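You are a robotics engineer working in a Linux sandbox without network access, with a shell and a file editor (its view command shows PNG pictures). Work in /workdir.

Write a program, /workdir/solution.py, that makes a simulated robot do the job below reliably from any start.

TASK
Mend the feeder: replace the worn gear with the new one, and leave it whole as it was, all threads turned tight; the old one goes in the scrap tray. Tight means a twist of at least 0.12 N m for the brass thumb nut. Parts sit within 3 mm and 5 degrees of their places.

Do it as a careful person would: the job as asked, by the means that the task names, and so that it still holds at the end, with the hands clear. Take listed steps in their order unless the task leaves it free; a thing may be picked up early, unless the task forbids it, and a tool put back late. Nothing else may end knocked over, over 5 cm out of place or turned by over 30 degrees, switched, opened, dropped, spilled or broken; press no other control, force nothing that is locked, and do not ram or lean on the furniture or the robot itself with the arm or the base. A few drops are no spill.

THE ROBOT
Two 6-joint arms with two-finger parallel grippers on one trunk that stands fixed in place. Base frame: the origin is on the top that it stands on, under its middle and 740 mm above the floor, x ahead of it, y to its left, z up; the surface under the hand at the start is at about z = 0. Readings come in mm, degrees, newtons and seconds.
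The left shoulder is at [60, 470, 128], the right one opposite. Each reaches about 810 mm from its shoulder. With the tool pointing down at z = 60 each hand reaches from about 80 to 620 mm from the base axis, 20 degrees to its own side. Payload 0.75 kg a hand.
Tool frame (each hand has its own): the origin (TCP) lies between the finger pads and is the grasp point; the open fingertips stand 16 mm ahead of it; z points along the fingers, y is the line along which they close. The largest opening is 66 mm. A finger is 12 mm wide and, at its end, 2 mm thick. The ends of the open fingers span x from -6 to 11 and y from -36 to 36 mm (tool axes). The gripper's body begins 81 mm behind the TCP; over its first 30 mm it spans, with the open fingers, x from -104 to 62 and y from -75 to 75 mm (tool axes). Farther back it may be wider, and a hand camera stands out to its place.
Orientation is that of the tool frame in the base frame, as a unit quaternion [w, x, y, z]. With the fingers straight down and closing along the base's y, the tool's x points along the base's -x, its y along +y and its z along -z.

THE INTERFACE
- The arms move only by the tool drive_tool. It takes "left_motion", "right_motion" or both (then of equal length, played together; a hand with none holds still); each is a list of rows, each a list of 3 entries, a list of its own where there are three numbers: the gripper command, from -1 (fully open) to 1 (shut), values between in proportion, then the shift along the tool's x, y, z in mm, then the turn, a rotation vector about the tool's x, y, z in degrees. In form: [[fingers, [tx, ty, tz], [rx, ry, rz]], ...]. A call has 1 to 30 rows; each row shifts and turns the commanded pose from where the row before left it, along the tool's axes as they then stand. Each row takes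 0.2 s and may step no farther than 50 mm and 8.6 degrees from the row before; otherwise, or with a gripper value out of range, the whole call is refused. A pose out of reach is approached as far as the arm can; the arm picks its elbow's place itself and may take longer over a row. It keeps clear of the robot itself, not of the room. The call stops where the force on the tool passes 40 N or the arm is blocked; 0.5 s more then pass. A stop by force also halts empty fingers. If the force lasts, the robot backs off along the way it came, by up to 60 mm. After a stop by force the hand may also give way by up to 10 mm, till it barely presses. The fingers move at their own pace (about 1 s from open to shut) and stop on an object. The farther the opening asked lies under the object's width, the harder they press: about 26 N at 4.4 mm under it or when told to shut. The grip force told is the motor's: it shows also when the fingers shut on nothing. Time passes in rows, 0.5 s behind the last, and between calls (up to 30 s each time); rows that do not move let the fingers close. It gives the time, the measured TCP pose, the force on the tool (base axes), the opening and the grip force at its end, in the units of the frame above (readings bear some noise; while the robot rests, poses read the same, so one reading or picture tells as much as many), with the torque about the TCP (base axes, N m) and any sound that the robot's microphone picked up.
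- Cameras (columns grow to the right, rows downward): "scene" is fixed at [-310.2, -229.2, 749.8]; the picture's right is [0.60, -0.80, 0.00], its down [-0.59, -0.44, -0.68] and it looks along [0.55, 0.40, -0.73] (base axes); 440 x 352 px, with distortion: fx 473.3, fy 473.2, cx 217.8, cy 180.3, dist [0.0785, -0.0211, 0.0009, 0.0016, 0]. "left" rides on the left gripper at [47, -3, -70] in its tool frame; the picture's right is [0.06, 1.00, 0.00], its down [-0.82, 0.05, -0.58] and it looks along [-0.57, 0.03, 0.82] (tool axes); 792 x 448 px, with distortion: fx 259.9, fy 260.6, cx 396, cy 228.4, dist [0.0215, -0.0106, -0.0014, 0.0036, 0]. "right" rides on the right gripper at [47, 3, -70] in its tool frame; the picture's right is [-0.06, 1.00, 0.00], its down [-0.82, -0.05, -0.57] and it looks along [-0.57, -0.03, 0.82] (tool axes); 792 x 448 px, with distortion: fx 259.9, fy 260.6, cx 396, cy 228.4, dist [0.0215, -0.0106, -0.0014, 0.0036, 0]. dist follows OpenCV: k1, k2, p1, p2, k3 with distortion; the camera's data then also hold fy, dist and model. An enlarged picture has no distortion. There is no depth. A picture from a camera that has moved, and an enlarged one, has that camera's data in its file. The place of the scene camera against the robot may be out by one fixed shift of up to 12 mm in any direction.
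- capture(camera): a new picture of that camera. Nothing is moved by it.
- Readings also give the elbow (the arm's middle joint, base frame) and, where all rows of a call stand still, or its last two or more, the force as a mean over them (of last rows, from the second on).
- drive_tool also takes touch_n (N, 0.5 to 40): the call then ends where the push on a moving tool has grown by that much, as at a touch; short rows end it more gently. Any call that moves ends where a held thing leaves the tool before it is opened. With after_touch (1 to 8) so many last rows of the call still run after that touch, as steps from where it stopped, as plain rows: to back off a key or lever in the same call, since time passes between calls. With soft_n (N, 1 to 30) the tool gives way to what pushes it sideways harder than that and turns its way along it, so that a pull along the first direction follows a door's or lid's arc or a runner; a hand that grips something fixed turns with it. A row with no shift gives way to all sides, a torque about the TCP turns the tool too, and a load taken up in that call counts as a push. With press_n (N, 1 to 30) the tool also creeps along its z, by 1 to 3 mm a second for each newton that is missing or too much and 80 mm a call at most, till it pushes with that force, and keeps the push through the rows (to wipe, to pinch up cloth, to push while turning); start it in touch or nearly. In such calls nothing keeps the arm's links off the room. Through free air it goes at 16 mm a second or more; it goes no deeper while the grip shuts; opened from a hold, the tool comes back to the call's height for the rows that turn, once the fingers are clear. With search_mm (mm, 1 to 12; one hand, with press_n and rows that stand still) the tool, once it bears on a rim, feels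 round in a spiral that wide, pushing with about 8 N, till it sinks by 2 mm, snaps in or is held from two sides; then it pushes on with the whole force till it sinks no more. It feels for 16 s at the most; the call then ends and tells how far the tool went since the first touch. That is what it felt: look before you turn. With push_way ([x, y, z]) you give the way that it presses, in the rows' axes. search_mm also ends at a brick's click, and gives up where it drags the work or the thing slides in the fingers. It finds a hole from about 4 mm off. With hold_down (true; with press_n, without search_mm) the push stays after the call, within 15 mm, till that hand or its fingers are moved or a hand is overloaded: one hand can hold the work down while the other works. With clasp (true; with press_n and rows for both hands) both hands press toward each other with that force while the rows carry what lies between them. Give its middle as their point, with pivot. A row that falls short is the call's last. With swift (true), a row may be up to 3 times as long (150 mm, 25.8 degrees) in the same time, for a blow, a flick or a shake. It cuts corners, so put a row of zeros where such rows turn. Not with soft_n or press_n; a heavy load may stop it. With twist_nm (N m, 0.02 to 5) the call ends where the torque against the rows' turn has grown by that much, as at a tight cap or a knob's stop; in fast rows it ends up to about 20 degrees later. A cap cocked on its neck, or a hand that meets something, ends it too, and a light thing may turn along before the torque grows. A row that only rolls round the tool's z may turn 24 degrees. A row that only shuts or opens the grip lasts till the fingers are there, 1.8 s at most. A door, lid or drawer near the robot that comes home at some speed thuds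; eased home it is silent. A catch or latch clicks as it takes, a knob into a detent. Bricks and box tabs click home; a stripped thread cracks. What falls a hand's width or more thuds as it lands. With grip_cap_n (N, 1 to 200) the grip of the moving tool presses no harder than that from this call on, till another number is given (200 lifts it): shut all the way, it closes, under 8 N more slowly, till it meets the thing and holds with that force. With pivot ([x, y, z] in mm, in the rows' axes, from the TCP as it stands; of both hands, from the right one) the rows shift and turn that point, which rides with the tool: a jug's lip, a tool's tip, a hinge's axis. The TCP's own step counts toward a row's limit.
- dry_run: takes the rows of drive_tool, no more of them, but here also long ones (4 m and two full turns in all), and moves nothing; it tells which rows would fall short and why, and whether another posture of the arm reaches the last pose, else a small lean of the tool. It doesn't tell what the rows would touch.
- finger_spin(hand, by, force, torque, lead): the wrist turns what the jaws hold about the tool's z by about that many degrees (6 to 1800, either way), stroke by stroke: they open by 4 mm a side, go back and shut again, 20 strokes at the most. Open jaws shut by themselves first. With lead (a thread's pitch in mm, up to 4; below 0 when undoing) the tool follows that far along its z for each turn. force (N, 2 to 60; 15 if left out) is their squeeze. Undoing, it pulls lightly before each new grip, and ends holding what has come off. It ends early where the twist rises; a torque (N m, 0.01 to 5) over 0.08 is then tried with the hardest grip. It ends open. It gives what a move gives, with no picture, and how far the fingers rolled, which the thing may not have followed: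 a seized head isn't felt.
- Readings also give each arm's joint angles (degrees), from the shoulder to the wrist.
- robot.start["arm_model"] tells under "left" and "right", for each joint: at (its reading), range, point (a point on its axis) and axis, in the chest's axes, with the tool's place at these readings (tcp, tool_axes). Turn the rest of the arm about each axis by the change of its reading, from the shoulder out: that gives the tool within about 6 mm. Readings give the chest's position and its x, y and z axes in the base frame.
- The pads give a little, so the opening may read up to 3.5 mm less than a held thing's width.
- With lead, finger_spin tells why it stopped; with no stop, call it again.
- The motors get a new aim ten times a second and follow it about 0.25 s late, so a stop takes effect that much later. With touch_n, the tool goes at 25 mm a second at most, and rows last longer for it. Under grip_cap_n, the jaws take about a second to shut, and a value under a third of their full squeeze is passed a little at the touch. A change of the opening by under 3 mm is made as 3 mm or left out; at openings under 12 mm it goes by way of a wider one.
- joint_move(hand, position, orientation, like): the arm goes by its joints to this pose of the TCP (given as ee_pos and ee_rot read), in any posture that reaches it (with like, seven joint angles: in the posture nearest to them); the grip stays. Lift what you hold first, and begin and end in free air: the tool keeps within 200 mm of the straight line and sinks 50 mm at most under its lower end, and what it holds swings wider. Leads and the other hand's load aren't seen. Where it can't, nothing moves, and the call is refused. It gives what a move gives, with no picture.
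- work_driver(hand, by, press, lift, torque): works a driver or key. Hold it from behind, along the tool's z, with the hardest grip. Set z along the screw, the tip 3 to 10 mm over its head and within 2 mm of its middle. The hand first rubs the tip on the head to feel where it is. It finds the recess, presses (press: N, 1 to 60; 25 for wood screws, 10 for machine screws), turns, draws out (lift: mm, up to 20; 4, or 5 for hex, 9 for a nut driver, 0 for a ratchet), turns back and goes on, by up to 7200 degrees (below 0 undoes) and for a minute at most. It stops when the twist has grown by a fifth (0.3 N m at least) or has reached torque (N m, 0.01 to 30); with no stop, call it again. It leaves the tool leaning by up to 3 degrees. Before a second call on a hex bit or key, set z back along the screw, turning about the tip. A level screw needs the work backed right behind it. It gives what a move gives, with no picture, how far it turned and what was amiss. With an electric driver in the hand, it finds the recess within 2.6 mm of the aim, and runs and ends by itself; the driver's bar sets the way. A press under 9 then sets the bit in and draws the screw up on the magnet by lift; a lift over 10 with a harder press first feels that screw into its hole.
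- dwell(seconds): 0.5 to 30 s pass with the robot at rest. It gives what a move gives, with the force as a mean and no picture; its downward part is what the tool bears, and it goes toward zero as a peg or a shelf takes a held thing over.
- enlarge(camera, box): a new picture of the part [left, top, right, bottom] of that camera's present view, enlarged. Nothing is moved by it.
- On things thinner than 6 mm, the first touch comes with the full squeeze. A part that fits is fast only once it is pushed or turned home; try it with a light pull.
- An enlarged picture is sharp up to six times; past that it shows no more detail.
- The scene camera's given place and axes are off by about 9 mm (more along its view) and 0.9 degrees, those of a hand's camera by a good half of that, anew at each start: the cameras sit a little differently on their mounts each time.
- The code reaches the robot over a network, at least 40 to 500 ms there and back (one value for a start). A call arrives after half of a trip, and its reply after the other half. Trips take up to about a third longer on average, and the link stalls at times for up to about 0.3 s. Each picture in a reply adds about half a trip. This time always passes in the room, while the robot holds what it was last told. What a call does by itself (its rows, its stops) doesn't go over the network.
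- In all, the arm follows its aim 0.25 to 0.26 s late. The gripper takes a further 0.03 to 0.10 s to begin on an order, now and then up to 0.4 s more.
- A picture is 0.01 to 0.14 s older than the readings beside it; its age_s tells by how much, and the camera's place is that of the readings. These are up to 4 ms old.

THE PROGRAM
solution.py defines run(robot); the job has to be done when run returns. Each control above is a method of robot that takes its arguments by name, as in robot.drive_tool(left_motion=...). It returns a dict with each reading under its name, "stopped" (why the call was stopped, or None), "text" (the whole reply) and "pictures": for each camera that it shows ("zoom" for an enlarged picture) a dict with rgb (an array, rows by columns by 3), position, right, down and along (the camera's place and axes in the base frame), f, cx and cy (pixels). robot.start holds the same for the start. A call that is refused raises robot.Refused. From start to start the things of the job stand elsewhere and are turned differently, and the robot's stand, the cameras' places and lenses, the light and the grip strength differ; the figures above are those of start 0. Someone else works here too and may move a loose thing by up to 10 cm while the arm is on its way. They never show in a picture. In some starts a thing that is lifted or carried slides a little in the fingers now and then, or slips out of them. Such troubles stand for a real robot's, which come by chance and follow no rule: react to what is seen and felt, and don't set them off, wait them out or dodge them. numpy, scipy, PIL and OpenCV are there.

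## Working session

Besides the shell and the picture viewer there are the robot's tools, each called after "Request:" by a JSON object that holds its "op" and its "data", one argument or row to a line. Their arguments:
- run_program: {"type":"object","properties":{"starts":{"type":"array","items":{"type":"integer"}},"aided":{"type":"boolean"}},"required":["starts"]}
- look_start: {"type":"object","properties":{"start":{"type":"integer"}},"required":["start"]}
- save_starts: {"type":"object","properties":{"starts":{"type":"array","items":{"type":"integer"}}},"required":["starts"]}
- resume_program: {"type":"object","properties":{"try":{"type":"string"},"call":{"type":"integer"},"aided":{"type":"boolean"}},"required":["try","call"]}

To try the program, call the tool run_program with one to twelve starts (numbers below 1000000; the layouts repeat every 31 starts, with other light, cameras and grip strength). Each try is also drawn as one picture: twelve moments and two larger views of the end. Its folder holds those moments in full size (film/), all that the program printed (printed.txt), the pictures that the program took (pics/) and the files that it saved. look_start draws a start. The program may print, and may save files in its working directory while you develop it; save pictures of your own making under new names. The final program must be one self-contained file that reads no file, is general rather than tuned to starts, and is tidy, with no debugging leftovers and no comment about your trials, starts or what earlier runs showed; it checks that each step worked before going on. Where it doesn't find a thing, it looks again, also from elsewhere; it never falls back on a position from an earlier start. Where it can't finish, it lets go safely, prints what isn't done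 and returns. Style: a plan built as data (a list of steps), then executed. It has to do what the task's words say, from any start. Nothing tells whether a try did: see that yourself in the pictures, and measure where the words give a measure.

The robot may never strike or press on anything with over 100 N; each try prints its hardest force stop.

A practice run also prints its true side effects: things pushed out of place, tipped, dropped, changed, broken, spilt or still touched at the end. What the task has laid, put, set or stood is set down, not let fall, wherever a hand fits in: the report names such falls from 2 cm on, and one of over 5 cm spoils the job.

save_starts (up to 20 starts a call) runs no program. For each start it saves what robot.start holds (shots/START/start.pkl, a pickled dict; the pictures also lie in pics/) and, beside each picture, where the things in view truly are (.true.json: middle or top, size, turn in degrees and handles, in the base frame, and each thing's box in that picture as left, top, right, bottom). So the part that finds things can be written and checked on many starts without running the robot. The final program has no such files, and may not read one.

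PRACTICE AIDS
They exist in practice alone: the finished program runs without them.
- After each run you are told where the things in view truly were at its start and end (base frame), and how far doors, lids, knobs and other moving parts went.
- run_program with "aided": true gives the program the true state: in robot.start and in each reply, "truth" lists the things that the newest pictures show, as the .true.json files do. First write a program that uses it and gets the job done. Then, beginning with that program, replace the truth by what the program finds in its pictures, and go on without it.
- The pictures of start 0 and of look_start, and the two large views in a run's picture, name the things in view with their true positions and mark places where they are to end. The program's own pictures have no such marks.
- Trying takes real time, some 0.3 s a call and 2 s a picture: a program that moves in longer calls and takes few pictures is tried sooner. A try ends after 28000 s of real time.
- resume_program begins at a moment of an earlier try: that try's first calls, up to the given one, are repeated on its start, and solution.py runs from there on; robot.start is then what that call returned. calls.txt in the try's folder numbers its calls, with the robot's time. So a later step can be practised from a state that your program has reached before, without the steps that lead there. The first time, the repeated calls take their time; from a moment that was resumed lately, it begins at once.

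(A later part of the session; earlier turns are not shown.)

```bash
cd /workdir; cat src/c_view.py src/d_arm.py
```

```text
# ---------------------------------------------------------------- fitting shapes to pictures

def tone(rgb):
    """Brightness and two colour contrasts, whose differences hardly depend on the light."""
    log = np.log(np.asarray(rgb, np.float32) + 14)
    return np.stack([log.mean(-1) * 0.6, log[..., 0] - log[..., 1], log[..., 1] - log[..., 2]], -1)


def expected_steps():
    """For each inner and outer material, the ways in which the tone may step across their edge."""
    steps = np.zeros((len(MATERIALS), len(MATERIALS), 4, 3), np.float32)
    for i, inner in enumerate(COLOURS.values()):
        for k, outer in enumerate(COLOURS.values()):
            ways = [unit(tone(b) - tone(a)) for a in inner for b in outer] if i != k else [(1, 0, 0), (-1, 0, 0)]
            steps[i, k] = (ways * 4)[:4]
    return steps


STEPS = expected_steps()


class View:
    """A picture without distortion. Poses of things in it are given in the camera's frame."""

    def __init__(self, picture):
        self.rgb = picture["rgb"]
        self.f, self.centre = picture["f"], np.array([picture["cx"], picture["cy"]])
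        if picture.get("dist") is not None:
            cx, cy = self.centre
            lens = np.array([[self.f, 0, cx], [0, picture["fy"], cy], [0, 0, 1]])
            ideal = np.array([[self.f, 0, cx], [0, self.f, cy], [0, 0, 1]])
            self.rgb = cv2.undistort(self.rgb, lens, np.array(picture["dist"], float), None, ideal)
        axes = np.array([picture["right"], picture["down"], picture["along"]]).T
        self.pose = frame(picture["position"], Rotation.from_matrix(axes).as_matrix())
        self.size = np.array(self.rgb.shape[1::-1])
        self.smooth = cv2.GaussianBlur(self.rgb.astype(np.float32), (0, 0), 0.9)
        self.coarse = {}

    def project(self, points):
        return self.f * points[..., :2] / np.maximum(points[..., 2:], 1.0) + self.centre

    def rays(self, pixels):
        flat = (np.asarray(pixels, float) - self.centre) / self.f
        return np.concatenate([flat, np.ones_like(flat[..., :1])], -1)

    def inside(self, pixels, margin=0):
        return ((pixels >= margin) & (pixels <= self.size - 1 - margin)).all(-1)

    def colours(self, pixels):
        pixels = np.asarray(pixels, np.float32)
        return cv2.remap(self.smooth, pixels[..., 0], pixels[..., 1], cv2.INTER_LINEAR, None, cv2.BORDER_REPLICATE)

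    def sharpness(self, pixels, reach):
        """The steepest step in brightness near these pixels; the edge of a shadow is soft."""
        light = cv2.GaussianBlur(tone(self.smooth)[..., 0], (0, 0), 1.0)
        steep = cv2.dilate(cv2.morphologyEx(light, cv2.MORPH_GRADIENT, np.ones((4, 4))), np.ones((2 * int(reach) + 1,) * 2))
        return cv2.remap(steep, *np.float32(np.moveaxis(pixels, -1, 0)), cv2.INTER_NEAREST)

    def ripple(self, lines, pose):
        """How much the brightness varies along most of these lines on a thing."""
        light = tone(self.colours(self.project(apply(pose, lines))))[..., 0]
        return np.percentile(np.abs(light - cv2.blur(light, (11, 1))).mean(1), 30)

    def cast(self, pixels, things):
        """Depth and material of what the (shape, pose) pairs show at these pixels."""
        rays = self.rays(pixels)
        depth, material = np.full(len(rays), np.inf), np.zeros(len(rays), int)
        for shape, pose in things:
            d, m = shape.hit(inv(pose)[:3, 3], rays @ pose[:3, :3])
            material[d < depth] = m[d < depth]
            depth = np.minimum(d, depth)
        return depth, material

    def outline(self, shape, pose, others=()):
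        """The shape's edge points that should show, each with its normal, tone steps and weight."""
        sight = unit(inv(pose)[:3, 3] - shape.points)
        facing0, facing1 = (sight * shape.n0).sum(1), (sight * shape.n1).sum(1)
        contour = (facing0 * facing1 < 0) & (shape.kind != 2)
        crease = (shape.kind == 1) & (facing0 > 0.1) & (facing1 > 0.1)
        keep = np.flatnonzero(contour | crease | ((shape.kind == 2) & (facing1 > 0.3)))
        outward = unit(np.cross(shape.tangents[keep], sight[keep]))
        away = shape.n0[keep] + contour[keep, None] * shape.n1[keep]
        outward *= np.sign((outward * away).sum(1))[:, None]
        points = shape.points[keep] + outward * shape.rounding[keep, None]
        seen = apply(pose, points)
        pixels = self.project(seen)
        ahead = unit(self.project(apply(pose, points + 0.1 * shape.tangents[keep])) - pixels)
        normals = ahead[:, ::-1] * [1, -1]
        normals *= np.sign(((self.project(apply(pose, points + 0.1 * outward)) - pixels) * normals).sum(1))[:, None]
        gap = np.maximum(2.5, 0.45 * self.f / seen[:, 2:] * (0.8 + shape.rounding[keep, None] / 2))
        depth, material = self.cast(np.vstack([pixels - gap * normals, pixels + gap * normals]),
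                                    [(shape, pose), *others])
        (inner_depth, outer_depth), (inner, outer) = np.split(depth, 2), np.split(material, 2)
        own, line = shape.material[keep], contour[keep]
        good = self.inside(pixels, 5) & (seen[:, 2] > 10) & (inner == own) & (inner_depth > seen[:, 2] - 6)
        good &= np.where(line, (outer != own) & (outer_depth > seen[:, 2] - 0.5), outer == own)
        outer = np.where(shape.kind[keep] == 2, MATERIALS.index("hole"), outer)
        slant = np.sqrt(1 - (shape.tangents[keep] * sight[keep]).sum(1) ** 2)
        weights = shape.weight[keep] * slant * np.where(crease[keep], 0.5, 1.0)
        return points[good], normals[good], STEPS[own[good], outer[good]], weights[good], keep[good]

    def find_edges(self, pixels, normals, steps, reach):
        """Offset along each normal of the likeliest edge within reach, and how clear it is (0 to 1)."""
        n = int(np.ceil(reach)) + 4
        offsets = np.arange(-n, n + 1)
        line = pixels[:, None] + offsets[None, :, None] * normals[:, None]
        side = 1.5 * (normals[:, ::-1] * [1, -1])[:, None]
        profile = (self.colours(line - side) + self.colours(line) + self.colours(line + side)) / 3
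        tones = tone(profile)
        change = tones[:, 2:] - tones[:, :-2]
        size = np.linalg.norm(change, axis=-1) + 1e-6
        along = np.einsum("nkc,nwc->nkw", change, steps).max(-1).clip(0)
        score = along * along / size
        peak = np.zeros(score.shape, bool)
        peak[:, 3:-3] = ((score >= np.roll(score, 1, 1)) & (score >= np.roll(score, -1, 1)))[:, 3:-3]
        merit = peak * score / (score + 0.12) * np.exp(-0.5 * (offsets[1:-1] / reach) ** 2)
        rows, best = np.arange(len(pixels)), merit.argmax(1).clip(3, 2 * n - 5)
        window = profile[rows[:, None], best[:, None] + np.arange(-2, 5)]
        rise = np.einsum("nkc,nc->nk", np.diff(window, axis=1), unit(window[:, 5] - window[:, 1])).clip(0)
        rise = (rise - 0.3 * rise.max(1, keepdims=True)).clip(0) + 1e-6
        found = offsets[best + 1] + rise @ np.arange(-2.5, 3) / rise.sum(1)
        return found, (peak[rows, best] * (score[rows, best] - 0.015) / 0.05).clip(0, 1)

    def fit(self, shape, pose, spread, others=(), reaches=(12, 8, 5, 3, 2.5), prior=None, about=np.eye(4)):
        """Refine a pose to the edges; spread says how far off it may be along and about the axes of "about".

        Returns the pose, the share of the outline that lies on edges, and the pose's covariance."""
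        prior = pose if prior is None else prior
        carry = np.kron(np.eye(2), about[:3, :3].T)
        carry[:3, 3:] = np.radians(about[:3, :3].T @ np.cross(np.eye(3), about[:3, 3]).T)
        stiffness = carry.T @ np.diag(1 / np.asarray(spread, float) ** 2) @ carry
        share, information = 0.0, stiffness
        for reach in reaches:
            points, normals, steps, weights, _ = self.outline(shape, pose, others)
            if len(points) < 8:
                return pose, 0.0, np.linalg.inv(stiffness)
            pixels = self.project(apply(pose, points))
            found, clear = self.find_edges(pixels, normals, steps, reach)
            targets = pixels + found[:, None] * normals
            for width in np.geomspace(reach * 0.6, max(0.7, reach * 0.2), 5):
                seen = apply(pose, points)
                misses = ((targets - self.project(seen)) * normals).sum(1)
                pull = np.c_[normals, -(normals * seen[:, :2]).sum(1) / seen[:, 2]] * self.f / seen[:, 2:]
                pull = pull @ pose[:3, :3]
                jacobian = np.c_[pull, np.radians(np.cross(points, pull))]
                trust = weights * clear / (1 + (misses / width) ** 2) ** 2 / (2.5 * width) ** 2
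                information = jacobian.T @ (jacobian * trust[:, None]) + stiffness
                gradient = jacobian.T @ (trust * misses) + stiffness @ twist(inv(pose) @ prior)
                pose = pose @ untwist(np.linalg.solve(information, gradient))
            share = float((weights * (clear > 0.3) * (np.abs(misses) < 1.5)).sum() / weights.sum())
        return pose, share, np.linalg.inv(information)

    def edge_map(self, cell, sector, ways):
        """On a coarse grid, how clearly (0 to 255) the tone steps in one of these ways towards one of 16 directions."""
        if cell not in self.coarse:
            tones = cv2.GaussianBlur(tone(self.smooth), (0, 0), 0.6 * cell)[::cell, ::cell]
            self.coarse[cell] = np.gradient(tones, axis=(1, 0))
        key = cell, sector, ways.tobytes()
        if key not in self.coarse:
            dx, dy = self.coarse[cell]
            c, s = np.float32([np.cos(sector * np.pi / 8), np.sin(sector * np.pi / 8)])
            across = np.max(cv2.split(cv2.transform(c * dx + s * dy, ways)), 0)
            lengthwise = np.sqrt(cv2.transform((c * dy - s * dx) ** 2, np.ones((1, 3))))
            self.coarse[key] = (2550 * (across - 0.7 * lengthwise)).clip(0, 255).astype(np.uint8)
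        return self.coarse[key]

    def sweep(self, shape, poses, reach, others=(), cell=3):
        """Try each pose at all shifts in the picture up to reach; gives (score, pose), best first."""
        n, results = int(reach / cell) + 1, []
        for pose in poses:
            points, normals, steps, weights, _ = self.outline(shape, pose, others)
            if len(points) < 8:
                continue
            stride = max(1, len(points) // 150)
            cells = np.round(self.project(apply(pose, points)) / cell).astype(int)
            sectors = np.round(np.arctan2(normals[:, 1], normals[:, 0]) * 8 / np.pi).astype(int) % 16
            votes = np.zeros((2 * n + 1, 2 * n + 1), np.float32)
            for (u, v), sector, ways, weight in zip(*(a[::stride] for a in (cells, sectors, steps, weights))):
                window = self.edge_map(cell, sector, ways)[max(0, v - n):v + n + 1, max(0, u - n):u + n + 1]
                top, left = max(0, n - v), max(0, n - u)
                votes[top:top + window.shape[0], left:left + window.shape[1]] += np.float32(weight / 255) * window
            v, u = np.unravel_index(votes.argmax(), votes.shape)
            middle = apply(pose, points).mean(0)
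            moved = self.rays(self.project(middle) + cell * (np.array([u, v]) - n)) * middle[2]
            results.append((votes[v, u] / weights[::stride].sum(), shift(*(moved - middle)) @ pose))
        return sorted(results, key=lambda r: -r[0])

    def locate(self, shape, guesses, slack, spread, others=(), about=np.eye(4), keep=2):
        """The best fit from guesses that may be off by slack (mm) across the line of sight."""
        scale = self.f / max(30, apply(guesses[0], shape.middle)[2])
        cell = int(np.clip(scale * shape.size / 70, 2, 6))
        starts = [pose for _, pose in self.sweep(shape, guesses, slack * scale, others, cell)[:keep]]
        reaches = [*np.geomspace(4 * cell, 3, 4), 2.5]
        fits = [self.fit(shape, pose, spread, others, reaches, about=about) for pose in starts or guesses[:1]]
        return max(fits, key=lambda fit: fit[1])


# ---------------------------------------------------------------- one arm

JOINTS = [0, 1, 3, 4, 5, 6]          # the readings list a seventh joint that does not move
WIDEST = 66.0
EMPTY = 3.0                          # fingers that shut this far hold nothing
FINGERTIP = 16.1
FULL_GRIP = 200


class Trouble(Exception):
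    """A step did not work out."""


class Lost(Trouble):
    """A thing is not where it was thought to be."""

    def __init__(self, thing, how="is not to be seen"):
        super().__init__(f"the {thing.name} {how}")
        self.thing = thing


class Arm:
    """Kinematics and closed-loop motion. Poses are the tool's true ones, as far as the camera has told."""

    def __init__(self, robot, side):
        self.robot, self.side = robot, side
        self.sign = 1 if side == "left" else -1
        model = robot.start["arm_model"][side]
        self.zero, self.stops, self.pivots, self.axes = (
            np.array(model[key], float)[JOINTS] for key in ("at", "range", "point", "axis"))
        self.axes = unit(self.axes)
        self.limits = self.stops + [4, -4]
        self.limits[2:5, 0], self.limits[3, 1] = (30, -100, 18), 100     # the elbow and the wrist stay bent one way
        self.chest = shift(*robot.start["chest position"])
        tool = Rotation.from_matrix(np.array(model["tool_axes"]).T).as_matrix()
        self.tool = frame(robot.start[side + "_ee_pos"] - self.chest[:3, 3], tool)
        self.shoulder = apply(self.chest, self.pivots[1])
        self.lens = View(robot.start["pictures"][side])
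        self.camera = inv(self.chest @ self.tool) @ self.lens.pose       # in the tool's frame
        self.bias = np.zeros(6)                                          # true minus read joint angles
        self.bias_spread = np.array([1.0, 1.0, 1.5, 2.5, 2.5, 1.5])
        self.friction = np.array([0.1, 0.6, 0.4, 0.15, 0.15, 0.15])      # half width of the dead band at 400 mm
        self.slack = np.zeros(6)                                         # where the aim lies in that band
        self.sag = np.zeros(6)                                           # aim minus reading in the band's middle
        self.asked, self.held, self.table_tint = WIDEST, None, np.zeros(2)
        self.read(robot.start)
        self.aim = self.joints.copy()

    def forward(self, joints):
        """The tool's pose at these joint angles, and its motion (mm, degrees) per degree of each."""
        T, axes, pivots = self.chest, [], []
        turns = Rotation.from_rotvec(self.axes * (joints - self.zero)[:, None], degrees=True).as_matrix()
        for axis, pivot, R in zip(self.axes, self.pivots, turns):
            axes.append(T[:3, :3] @ axis)
            pivots.append(apply(T, pivot))
            T = T @ frame(pivot - R @ pivot, R)
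        T, axes = T @ self.tool, np.array(axes)
        return T, np.vstack([np.radians(np.cross(axes, T[:3, 3] - pivots)).T, axes.T])

    @staticmethod
    def gap(goal, pose):
        return np.r_[goal[:3, 3] - pose[:3, 3], rotvec(goal @ inv(pose))]

    def inverse(self, goal, joints):
        """Joint angles near the given ones that reach the goal, or None."""
        for _ in range(30):
            pose, jacobian = self.forward(joints)
            step = np.linalg.lstsq(jacobian, self.gap(goal, pose), rcond=None)[0]
            joints = joints + step * min(1, 25 / (np.abs(step[:5]).max() + 1e-9))
            if np.abs(step).max() < 1e-2:
                return joints
        return None

    def posture(self, goal):
        """Joint angles within their ranges that reach the goal with the elbow up, or None."""
        way = goal[:3, 3] - self.shoulder
        joints = np.array([np.degrees(np.arctan2(-self.sign * way[1], way[0])), 15, 85, 0, 80, 0])
        joints[5] = -self.sign * heading(inv(self.forward(joints)[0]) @ goal)
        joints = self.inverse(goal, joints)
        if joints is None:
            return None
        joints[5] = wrap(joints[5])
        return joints if self.within(self.limits, joints) else None

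    def within(self, limits, joints):
        return np.abs(np.clip(joints - self.bias, *limits.T) - (joints - self.bias)).max() < 1

    def read(self, reply):
        w, x, y, z = reply[self.side + "_ee_rot"]
        told = frame(reply[self.side + "_ee_pos"], Rotation.from_quat([x, y, z, w]).as_matrix())
        joints = np.array(reply[self.side + "_joint angles"])[JOINTS]
        pose, jacobian = self.forward(joints)
        self.joints = joints + np.linalg.lstsq(np.vstack([jacobian, np.eye(6)]),
                                               np.r_[self.gap(told, pose), np.zeros(6)], rcond=None)[0]
        self.opening = reply[self.side + "_grip_width"]
        self.push = reply[self.side + "_force"][2]
        self.torque = told[:3, 2] @ reply[self.side + "_wrist_torque"]

    @property
    def pose(self):
        return self.forward(self.joints + self.bias)[0]

    @property
    def eye(self):
        return self.pose @ self.camera

    @property
    def load(self):
        """The shoulder's friction grows with the arm's extension."""
        return np.array([1, norm(self.pose[:2, 3] - self.shoulder[:2]) / 400, 1, 1, 1, 1])

    @property
    def play(self):
        return self.friction * self.load

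    def above(self, goal, height, way=np.eye(3)[2]):
        """The goal raised by that height, or by as much of it as the arm reaches."""
        while height > 0 and self.posture(shift(*(height * way)) @ goal) is None:
            height -= 5
        return shift(*(max(0, height) * way)) @ goal

    def short_of(self, goal, distance):
        return self.above(goal, distance, -goal[:3, 2])

    def send(self, steps, aim, **options):
        """Play rows that end at this aim. Returns why the robot stopped early, if it did."""
        rows = [[1 - 2 * self.asked / WIDEST, step[:3], step[3:]] for step in np.round(steps, 4).tolist()]
        joints = self.joints
        reply = self.robot.drive_tool(**{self.side + "_motion": rows}, **options)
        self.read(reply)
        self.slack = np.clip(self.slack + (aim - self.aim) - (self.joints - joints), -self.play, self.play)
        self.aim = aim.copy()
        if reply["stopped"]:
            DEBUG("    STOPPED", reply["stopped"], self.pose[:3, 3])
            self.aim, self.slack = self.joints.copy(), np.zeros(6)
        if self.held and self.opening < EMPTY:
            thing, self.held = self.held, None
            thing.put(None, thing.pose)
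            raise Lost(thing, "slipped out of the fingers")
        return reply["stopped"]

    def drive(self, aims, **options):
        """Play joint aims, one a row where a row can go that far."""
        path, steps = [self.aim], []
        for aim in aims:
            last = path[-1]
            whole = twist(inv(self.forward(last)[0]) @ self.forward(aim)[0])
            count = int(max(norm(whole[:3]) / 48, norm(whole[3:]) / 8.3)) + 1
            path += [last + (aim - last) * (k + 1) / count for k in range(count)]
        poses = [self.forward(aim)[0] for aim in path]
        steps = [twist(inv(a) @ b) for a, b in zip(poses, poses[1:])]
        for first in range(0, len(steps), 30):
            stopped = self.send(steps[first:first + 30], path[min(first + 30, len(steps))], **options)
            if stopped:
                return stopped
        return None

    def follow(self, path, **options):
        """Drive along read joint angles; each aim leads its joint by the friction's dead band."""
        aims, slack, previous, play = [], self.slack, self.joints, self.play
        for joints in path:
            change = joints - previous
            slack = slack + (np.sign(change) * play - slack) * (np.abs(change) / 0.12).clip(0, 1)
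            aims.append(joints + (self.aim - self.joints) + (slack - self.slack))
            previous = joints
        return self.drive(aims, **options)

    def leg(self, joints, goal, speed):
        """Joint angles along the straight way to a goal, the wrist rolling whichever way round it can."""
        begin = self.forward(joints)[0]
        way, change = goal[:3, 3] - begin[:3, 3], inv(begin) @ goal
        tilt = lean(change) * unit(np.cross([0, 0, 1], change[:3, 2]))
        nearest = heading(inv(turn(*tilt)) @ change)
        far = norm(way) > 50 or abs(nearest) > 10
        for spin in (nearest, nearest - 360 * np.sign(nearest))[:1 + far]:
            count, path = int(np.ceil(max(norm(way) / speed, norm([*tilt, spin]) / 7.5, 1))), [joints]
            for k in np.arange(1, count + 1) / count:
                path.append(self.inverse(shift(*(k * way)) @ begin @ turn(*(k * tilt)) @ turn(z=k * spin), path[-1]))
                if path[-1] is None or not self.within(self.stops, path[-1]):
                    break
            else:
                return path[1:]
        raise Trouble("a place is out of reach")

    def line(self, goals, speed):
        """Read joint angles along straight ways through the goals, at up to speed mm a row."""
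        path = [self.joints + self.bias]
        for goal in goals:
            path += self.leg(path[-1], goal, speed)
        return [joints - self.bias for joints in path[1:]]

    def move(self, *goals, speed=30.0):
        if self.follow(self.line(goals, speed)):
            raise Trouble(f"the {self.side} arm met something on its way")

    def rise(self, height, speed=6.0):
        self.move(shift(z=height) @ self.pose, speed=speed)

    def nod(self, depth):
        """Sink by the shoulder alone, which leaves the sticking joints of the wrist at rest."""
        drop = -self.forward(self.joints + self.bias)[1][2, 1]
        return self.follow([self.joints + [0, depth / drop, 0, 0, 0, 0]])

    def lower(self, depth, force=5.0, step=2.0):
        """Go down by that depth, or until something bears the hand with that force. True at a touch."""
        floor, free, short = self.pose[2, 3] - depth, None, 0.0
        while self.pose[2, 3] > floor:
            height = self.pose[2, 3]
            if self.nod(step) if depth < 12 else self.follow(self.line([shift(z=-step) @ self.pose], step)):
                return True
            sunk = height - self.pose[2, 3]
            short = max(0.0, short + step - sunk) if sunk < step / 2 else 0.0
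            free = min(self.push, 6.0) if free is None else free
            DEBUG("    lower", self.pose[:3, 3], self.push)
            if (short > 0 and self.push > max(free, 2.0) + force) or self.push > free + 3 * force or short > 14:
                return True
        return False

    def ease(self):
        """Take back the load that the joints have taken up since the tool was last settled in free air."""
        self.drive([self.joints + self.sag] * 2)
        self.slack = np.zeros(6)

    def settle(self, goal, point=(0, 0, 12), across=0.8, along=2.0, tilt=1.0, tries=10):
        """Nudge the tool until its point is at the goal's; small errors are left to the light joints."""
        start = self.aim - self.joints
        for attempt in range(tries + 1):
            pose, jacobian = self.forward(self.joints + self.bias)
            miss = self.gap(goal @ shift(*point), pose @ shift(*point))
            good = norm(miss[:2]) < across and abs(miss[2]) < along and norm(miss[3:]) < tilt
            blocked = (np.abs(self.aim - self.joints - start) > 2 * self.play + 1.0).any()
            if good or blocked or attempt == tries:
                self.sag = self.sag if blocked else self.aim - self.joints - self.slack
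                DEBUG("    settle", attempt, "blocked" * int(blocked), miss) if not good else 0
                return miss
            jacobian[:3] += np.radians(np.cross(jacobian[3:].T, pose[:3, :3] @ point)).T
            care = np.array([4 / across, 4 / across, 1.5 / along, 1 / tilt, 1 / tilt, 2 / tilt])
            effort = np.diag([0.5, 4, 2, 1, 0.5, 0.5])
            for frozen in ([1, 2], [1], []):
                free = [j for j in range(6) if j not in frozen]
                step = np.zeros(6)
                step[free] = np.linalg.lstsq(np.vstack([jacobian * care[:, None], 0.3 * effort])[:, free],
                                             np.r_[miss * care, np.zeros(6)], rcond=None)[0]
                left = miss - jacobian @ step
                if abs(left[2]) < 0.8 * along and norm(left[3:]) < 0.7 * tilt:
                    break
            self.follow([self.joints + step] * 2)

    def roll(self, degrees, step=24.0, **options):
        """Turn the wrist alone, clockwise as seen from behind the tool."""
        count = int(abs(degrees) / (step + 1e-6)) + 1
        for rows in np.array_split(np.full(count, degrees / count), (count + 29) // 30):
            aim = self.aim - [0, 0, 0, 0, 0, self.sign * rows.sum()]
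            stopped = self.send([[0, 0, 0, 0, 0, angle] for angle in rows], aim, **options)
            if stopped:
                return stopped
        return None

    def grip(self, opening, force=FULL_GRIP):
        """Open or shut the fingers and wait until they stand still."""
        self.asked, self.held = opening, None
        self.drive([self.aim], grip_cap_n=force)

    def measure_friction(self):
        """Rock the joints to and fro in free air to find their dead bands."""
        middle, swing, lags = self.aim.copy(), np.array([1.0, 2.0, -2.0, 1.5, 1.5, 1.5]), []
        for way in (1, -1, 1, -1, 1):
            self.drive([self.aim + (middle + way * swing - self.aim) * k / 3 for k in (1, 2, 3, 3)])
            lags.append(way * np.sign(swing) * (self.aim - self.joints))
        self.friction = np.clip(0.9 * np.mean(lags[1:], 0) / self.load, 0.05, [0.3, 1.0, 0.9, 0.4, 0.4, 0.3])
        self.slack = np.sign(swing) * self.play
        DEBUG("friction", self.friction)
```

```bash
cd /workdir; cat src/e_see.py
```

```text
# ---------------------------------------------------------------- the things and where they are

PADS = shift(2.7, 0, 12.6)           # the middle of the fingers' ends in the tool's frame


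class Rest:
    """A way for a thing to lie: turned by spin, then tipped by an angle about the x axis of its place.

    The pads take it at a point where it is so wide. To tip it back they close along that axis or, with the hand at
    a given slant, across it; a small thing can be shifted from any side. Each grip comes with the hand's orientation
    for setting it down."""

    def __init__(self, shape, angle, point=None, width=0, spin=0, across=None):
        self.angle, self.width, self.pose = angle, width, lying(shape, turn(x=angle) @ turn(z=spin))
        self.centre = apply(self.pose, shape.middle)
        self.grips = []
        tipping = (90, 270) if across is None else (0, 180)
        for yaw in () if point is None else range(0, 360, 30) if angle % 180 and shape.size < 30 else tipping:
            for pitch in (-33, -16, 0, 16, 32, 44):
                hand = turn(x=across or 0) @ turn(z=yaw) @ DOWN @ turn(y=pitch)
                grip = inv(self.pose) @ shift(*apply(self.pose, point)) @ hand @ inv(PADS)
                backs = np.linspace(angle, 0, angle // 2 + 1) if yaw in tipping else [0]
                releases = [turn(x=-back) @ hand for back in backs]
                clear = [release for release in releases
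                         if apply(lying(shape, release @ inv(grip)) @ grip, BODY)[:, 2].min() > 12]
                if clear and apply(self.pose @ grip, BODY)[:, 2].min() > 18:
                    self.grips.append((grip, clear[0]))


class Thing:
    """A thing rides on the feeder, on an arm or on nothing; local is its pose on that."""

    def __init__(self, name, shape, colour=None, period=360, seat=None, grip=None, pinch=0.0, peg=0.0,
                 rests=((0,),), mark=None):
        self.name, self.shape, self.colour, self.mark = name, shape, colour, mark
        self.period = period            # it looks the same after this turn; 0 if it is round
        self.seat = seat                # its place in the feeder
        self.grip = grip                # the tool's pose on it
        self.pinch = pinch              # the opening that is read when it is held
        self.peg = peg                  # height over its seat at which it meets its peg
        self.rests = [Rest(shape, *rest) for rest in rests]
        self.distinct = [rest for rest in self.rests if not (mark and rest.angle == 180)]     # by their outlines
        self.middle = shape.middle
        self.radius = np.linalg.norm((shape.corners - self.middle)[:, :2], axis=1).max()
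        self.on, self.local = None, None
        self.found_at = None            # its pose when it was last searched for
        self.release = None             # if it was taken up tumbled, the hand's orientation for setting it down
        self.failed_grips = []          # poses from which the hand has missed it
        self.farther = 0.0              # how much farther from the camera it is in the hand than it looks

    @property
    def pose(self):
        return self.local if self.on is None else self.on.pose @ self.local

    @property
    def centre(self):
        return self.pose @ shift(*self.middle)

    @property
    def spot(self):
        """The point under its middle on which it lies."""
        return np.r_[self.centre[:2, 3], apply(self.pose, self.shape.corners)[:, 2].min()]

    @property
    def stance(self):
        """The pose that it is to be given on a place while it is still held."""
        return np.eye(4) if self.release is None else lying(self.shape, self.release @ self.local)

    def put(self, on, pose):
        self.on, self.local = on, pose if on is None else inv(on.pose) @ pose

    def rest_in(self, pose):
        return min(self.rests, key=lambda rest: lean(pose @ inv(rest.pose)))

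    def trued(self, pose):
        """A measured pose, made level if it nearly is."""
        rest = self.rest_in(pose)
        place = pose @ inv(rest.pose)
        return level(place, place[2, 3]) @ rest.pose if lean(place) < 7 else pose

    def grips(self, pose):
        """The proper ways to hold it where it stands, in its own frame."""
        free = self.shape is NUT or not self.period and pose[2, 3] < 30
        pads = shift(x=0 if self.shape is NUT else -PADS[0, 3])
        return [self.grip @ turn(z=spin) @ pads for spin in range(0, 360, 30 if free else 180)]

    def makeshifts(self, rest):
        """Other ways to take it up, each with the hand's orientation for setting it down again."""
        spins = range(0, 180, 180 if self.period or rest.angle % 180 else 30)
        return [(turn(z=spin) @ grip, release) for grip, release in rest.grips for spin in spins]


def make_things():
    gear = dict(period=0, seat=shift(z=58), grip=shift(z=21.5) @ turn(z=90) @ DOWN, pinch=14.7, peg=14.1)
    gear_rests = [(0, (0, 0, 9), 16), (90, (0, 0, 7), 16), (180, (0, 0, 5), 16)]
    nut = dict(period=0, grip=shift(z=23) @ DOWN, pinch=23.3, peg=6.4, mark=BOSS,
               rests=[(0, (0, 0, 11), 24), (43, (0, 0, 10), 24), (90, (0, 0, 9.5), 24), (180, (0, 0, 6.5), 24)])
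    lever = dict(seat=shift(20, 19, 58), grip=shift(0, -2.5, 29) @ turn(z=90) @ DOWN, pinch=11.1, peg=19.3,
                 rests=[(0, (0, -42, 15), 12), (57, (2, -42, 11.5), 23, 90, 10), (90, (-12.5, -19, 17.5), 14, -90),
                        (180, (0, -42, 4), 12, -90, 0)])
    cover = dict(period=180, seat=shift(z=80), grip=shift(z=25.5) @ DOWN, pinch=12.8, peg=12.4,
                 rests=[(0, (0, 0, 14), 14, 90), (124, (25, 8, 3), 6, 0, 34), (180, (0, 0, 2), 30, 0, 0)])
    return [Thing("feeder", FEEDER, "teal"),
            Thing("scrap tray", TRAY, "red", 180),
            Thing("new gear", gear_shape("brass"), **gear, rests=gear_rests, mark=TEETH),
            Thing("worn gear", gear_shape("worn"), **gear, rests=gear_rests[:2]),
            Thing("lever", LEVER, "orange", **lever),
            Thing("cover", COVER, **cover, mark=KNOB),
            Thing("first nut", NUT, seat=shift(35, 0, 86), **nut),
            Thing("second nut", NUT, seat=shift(-35, 0, 86), **nut)]


class Shot:
    """An enlarged picture with the posture from which it was taken."""

    def __init__(self, arm, box):
        self.arm, self.joints, self.fingers = arm, arm.joints, finger_shape(round(arm.opening * 2) / 2)
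        self.view = View(arm.robot.enlarge(camera=arm.side, box=box)["pictures"]["zoom"])

    @classmethod
    def of(cls, arm, points, margin):
        """A shot that shows these points of the base frame with a margin (mm) round them."""
        lens, seen = arm.lens, apply(inv(arm.eye), points)
        pixels, rim = lens.project(seen), margin * lens.f / max(30, seen[:, 2].mean())
        low, high = np.clip(pixels.min(0) - rim, 0, lens.size), np.clip(pixels.max(0) + rim, 0, lens.size)
        half = lens.size / 2 * np.clip(((high - low) / lens.size).max(), 1 / 6, 0.98)
        middle = np.clip((low + high) / 2, half, lens.size - half)
        return cls(arm, np.r_[middle - half, middle + half].round().astype(int).tolist())

    @property
    def eye(self):
        return self.arm.forward(self.joints + self.arm.bias)[0] @ self.arm.camera

    def ground(self, pixels, z):
        """Where the rays through these pixels come down to the height z."""
        eye = self.eye
        rays = self.view.rays(pixels) @ eye[:3, :3].T
        return eye[:3, 3] + rays * (z - eye[2, 3]) / rays[..., 2:]

    def spots(self, thing):
        """Places at which something of about the thing's colour or size stands out."""
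        view = self.view
        scale = view.f / self.eye[2, 3] / 4
        small = cv2.resize(view.rgb, None, fx=0.25, fy=0.25, interpolation=cv2.INTER_AREA)
        if thing.colour:
            tints = tone(small)[..., 1:] - self.table_tint()
            wanted = tone(COLOURS[thing.colour][0])[1:]
            strength = (np.linalg.norm(tints, axis=-1) > 0.3 * norm(wanted)) & (unit(tints) @ unit(wanted) > 0.93)
        else:
            calm = cv2.medianBlur(small, int(scale * 20) * 2 + 1)
            strength = (np.linalg.norm(tone(small) - tone(calm), axis=-1) / 0.25).clip(0, 1)
        strength = cv2.GaussianBlur(strength.astype(np.float32), (0, 0), 0.45 * thing.radius * scale)
        reach = int(0.7 * thing.radius * scale) * 2 + 1
        rows, columns = np.nonzero((strength >= cv2.dilate(strength, np.ones((reach, reach)))) & (strength > (0.02 if thing.colour else 0.1)))
        pixels = np.c_[columns, rows][np.argsort(-strength[rows, columns])] * 4 + 1.5
        return self.ground(pixels, thing.middle[2])


def commonest_tint(shots):
    """The colour contrasts that most of these pictures' brighter parts have."""
    tones = np.vstack([tone(shot.view.smooth[::4, ::4]).reshape(-1, 3) for shot in shots])
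    bins = np.linspace(-0.4, 0.4, 41)
    counts = np.histogram2d(*tones[tones[:, 0] > np.percentile(tones[:, 0], 25), 1:].T, [bins, bins])[0]
    return bins[list(np.unravel_index(cv2.GaussianBlur(counts, (0, 0), 1.5).argmax(), counts.shape))] + 0.01


class Chart:
    """Where the table top has been seen bare."""
    CELL = 4.0

    def __init__(self):
        x, y = np.meshgrid(np.arange(-60, 380, self.CELL), np.arange(-480, 481, self.CELL), indexing="ij")
        self.points = np.stack([x, y, 0 * x], -1)
        self.bare = np.zeros(x.shape, bool)
        self.from_above = self.bare.copy()          # as the last overview left it

    def note(self, shot, things):
        view = shot.view
        seen = apply(inv(shot.eye), self.points)
        pixels = view.project(seen)
        shown = view.inside(pixels, 2) & (seen[..., 2] > 10)
        for nudge in 8 * circle(1, n=4):
            shown[shown] = np.isinf(view.cast(pixels[shown] + nudge, things)[0])
        shown = cv2.erode(shown.astype(np.uint8), np.ones((3, 3))) > 0
        tinted = np.linalg.norm(tone(view.colours(pixels))[..., 1:] - shot.arm.table_tint, axis=-1) > 0.2
        edged = view.sharpness(pixels, 0.7 * self.CELL * view.f / shot.eye[2, 3]) > 0.09
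        self.bare[shown] = ~(tinted | edged)[shown]

    def cells(self, points):
        index = np.round((points[..., :2] - self.points[0, 0, :2]) / self.CELL).astype(int)
        return tuple(np.moveaxis(index.clip(0, np.array(self.bare.shape) - 1), -1, 0))

    def room(self, taken):
        """For each cell, how far the bare table reaches round it, short of the taken points."""
        bare = np.pad(self.bare[1:-1, 1:-1], 1).astype(np.uint8)
        bare[self.cells(taken)] = 0
        return cv2.distanceTransform(bare, cv2.DIST_L2, 5) * self.CELL

    def front(self, y, least):
        """The x at which the bare table ends ahead, within a finger's breadth of each y."""
        x = self.points[:, 0, 0]
        ends = x[(~self.from_above & (x >= least)[:, None] | (x == x[-1])[:, None]).argmax(0)]
        return np.interp(y, self.points[0, :, 1], minimum_filter1d(ends, 11))


def sharpen(view, shape, fit, spread, others, about):
    """A nut is found by its round outline, and then measured by its flutes."""
    if shape is not NUT:
        return fit
    fits = [view.fit(FLUTED_NUT, fit[0] @ turn(z=angle), [*spread[:5], 4], others, (8, 5, 3, 2.5), about=about)
            for angle in (-5, 0, 5)]
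    return max([fit] + fits, key=lambda fit: fit[1])


def right_way_up(view, thing, seen):
    """Of a pose and its flipped twin, the one that agrees with the thing's mark."""
    height, end, ratio, rippled, even = thing.mark
    flip = shift(z=height) @ turn(y=180) @ shift(z=-height)
    if end and abs(unit(inv(seen)[:3, 3])[2]) < 0.7:
        return seen
    if end * inv(seen)[2, 3] < 0:
        seen = seen @ flip
    x, y, _ = inv(seen)[:3, 3]
    facing = seen if thing.period else seen @ turn(z=np.degrees(np.arctan2(y, x)))
    DEBUG("  mark", view.ripple(rippled, facing) / view.ripple(even, facing))
    return seen if view.ripple(rippled, facing) > ratio * view.ripple(even, facing) else seen @ flip


def recede(seen, thing, distance):
    """A pose in a camera's frame, moved away along the line of sight to the thing's top."""
    return shift(*(distance * unit(apply(seen, thing.middle * [1, 1, 2])))) @ seen


def calibrate_camera(arm):
    """Find where the camera sits on the hand from the outline of the open fingers."""
    given = inv(arm.camera)
    shot = Shot.of(arm, apply(arm.pose, [[0, -45, 16], [0, 45, 16], [0, 0, -20]]), 11)
    guesses = shot.view.sweep(shot.fingers, [shift(z=d) @ given for d in range(-21, 22, 3)], 150)[:5]
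    tool, share, _ = max((shot.view.fit(shot.fingers, guess, [8, 8, 8, 0.3, 0.3, 0.3], prior=given)
                          for _, guess in guesses), key=lambda fit: fit[1])
    DEBUG("calib", share, twist(inv(tool) @ given), KEEP(shot, None, None))
    if share > 0.6:
        arm.camera = inv(tool)
    return share > 0.85


def learn_bias(arm, seen, covariance):
    """A thing that stands level on the table tells how the joints' readings are off."""
    pose = arm.eye @ seen
    tool, jacobian = arm.forward(arm.joints + arm.bias)
    jacobian[:3] += np.radians(np.cross(jacobian[3:].T, pose[:3, 3] - tool[:3, 3])).T
    miss, rows = Arm.gap(level(pose, 0), pose)[2:5], jacobian[2:5]
    axes = np.kron(np.eye(2), pose[:3, :3])
    noise = (axes @ covariance @ axes.T)[2:5, 2:5]
    spread = np.diag(arm.bias_spread ** 2)
    arm.bias = arm.bias + spread @ rows.T @ np.linalg.solve(rows @ spread @ rows.T + noise, miss)
    arm.bias_spread = np.maximum(0.5 * arm.bias_spread, [0.3, 0.3, 0.4, 0.5, 0.5, 0.3])
```

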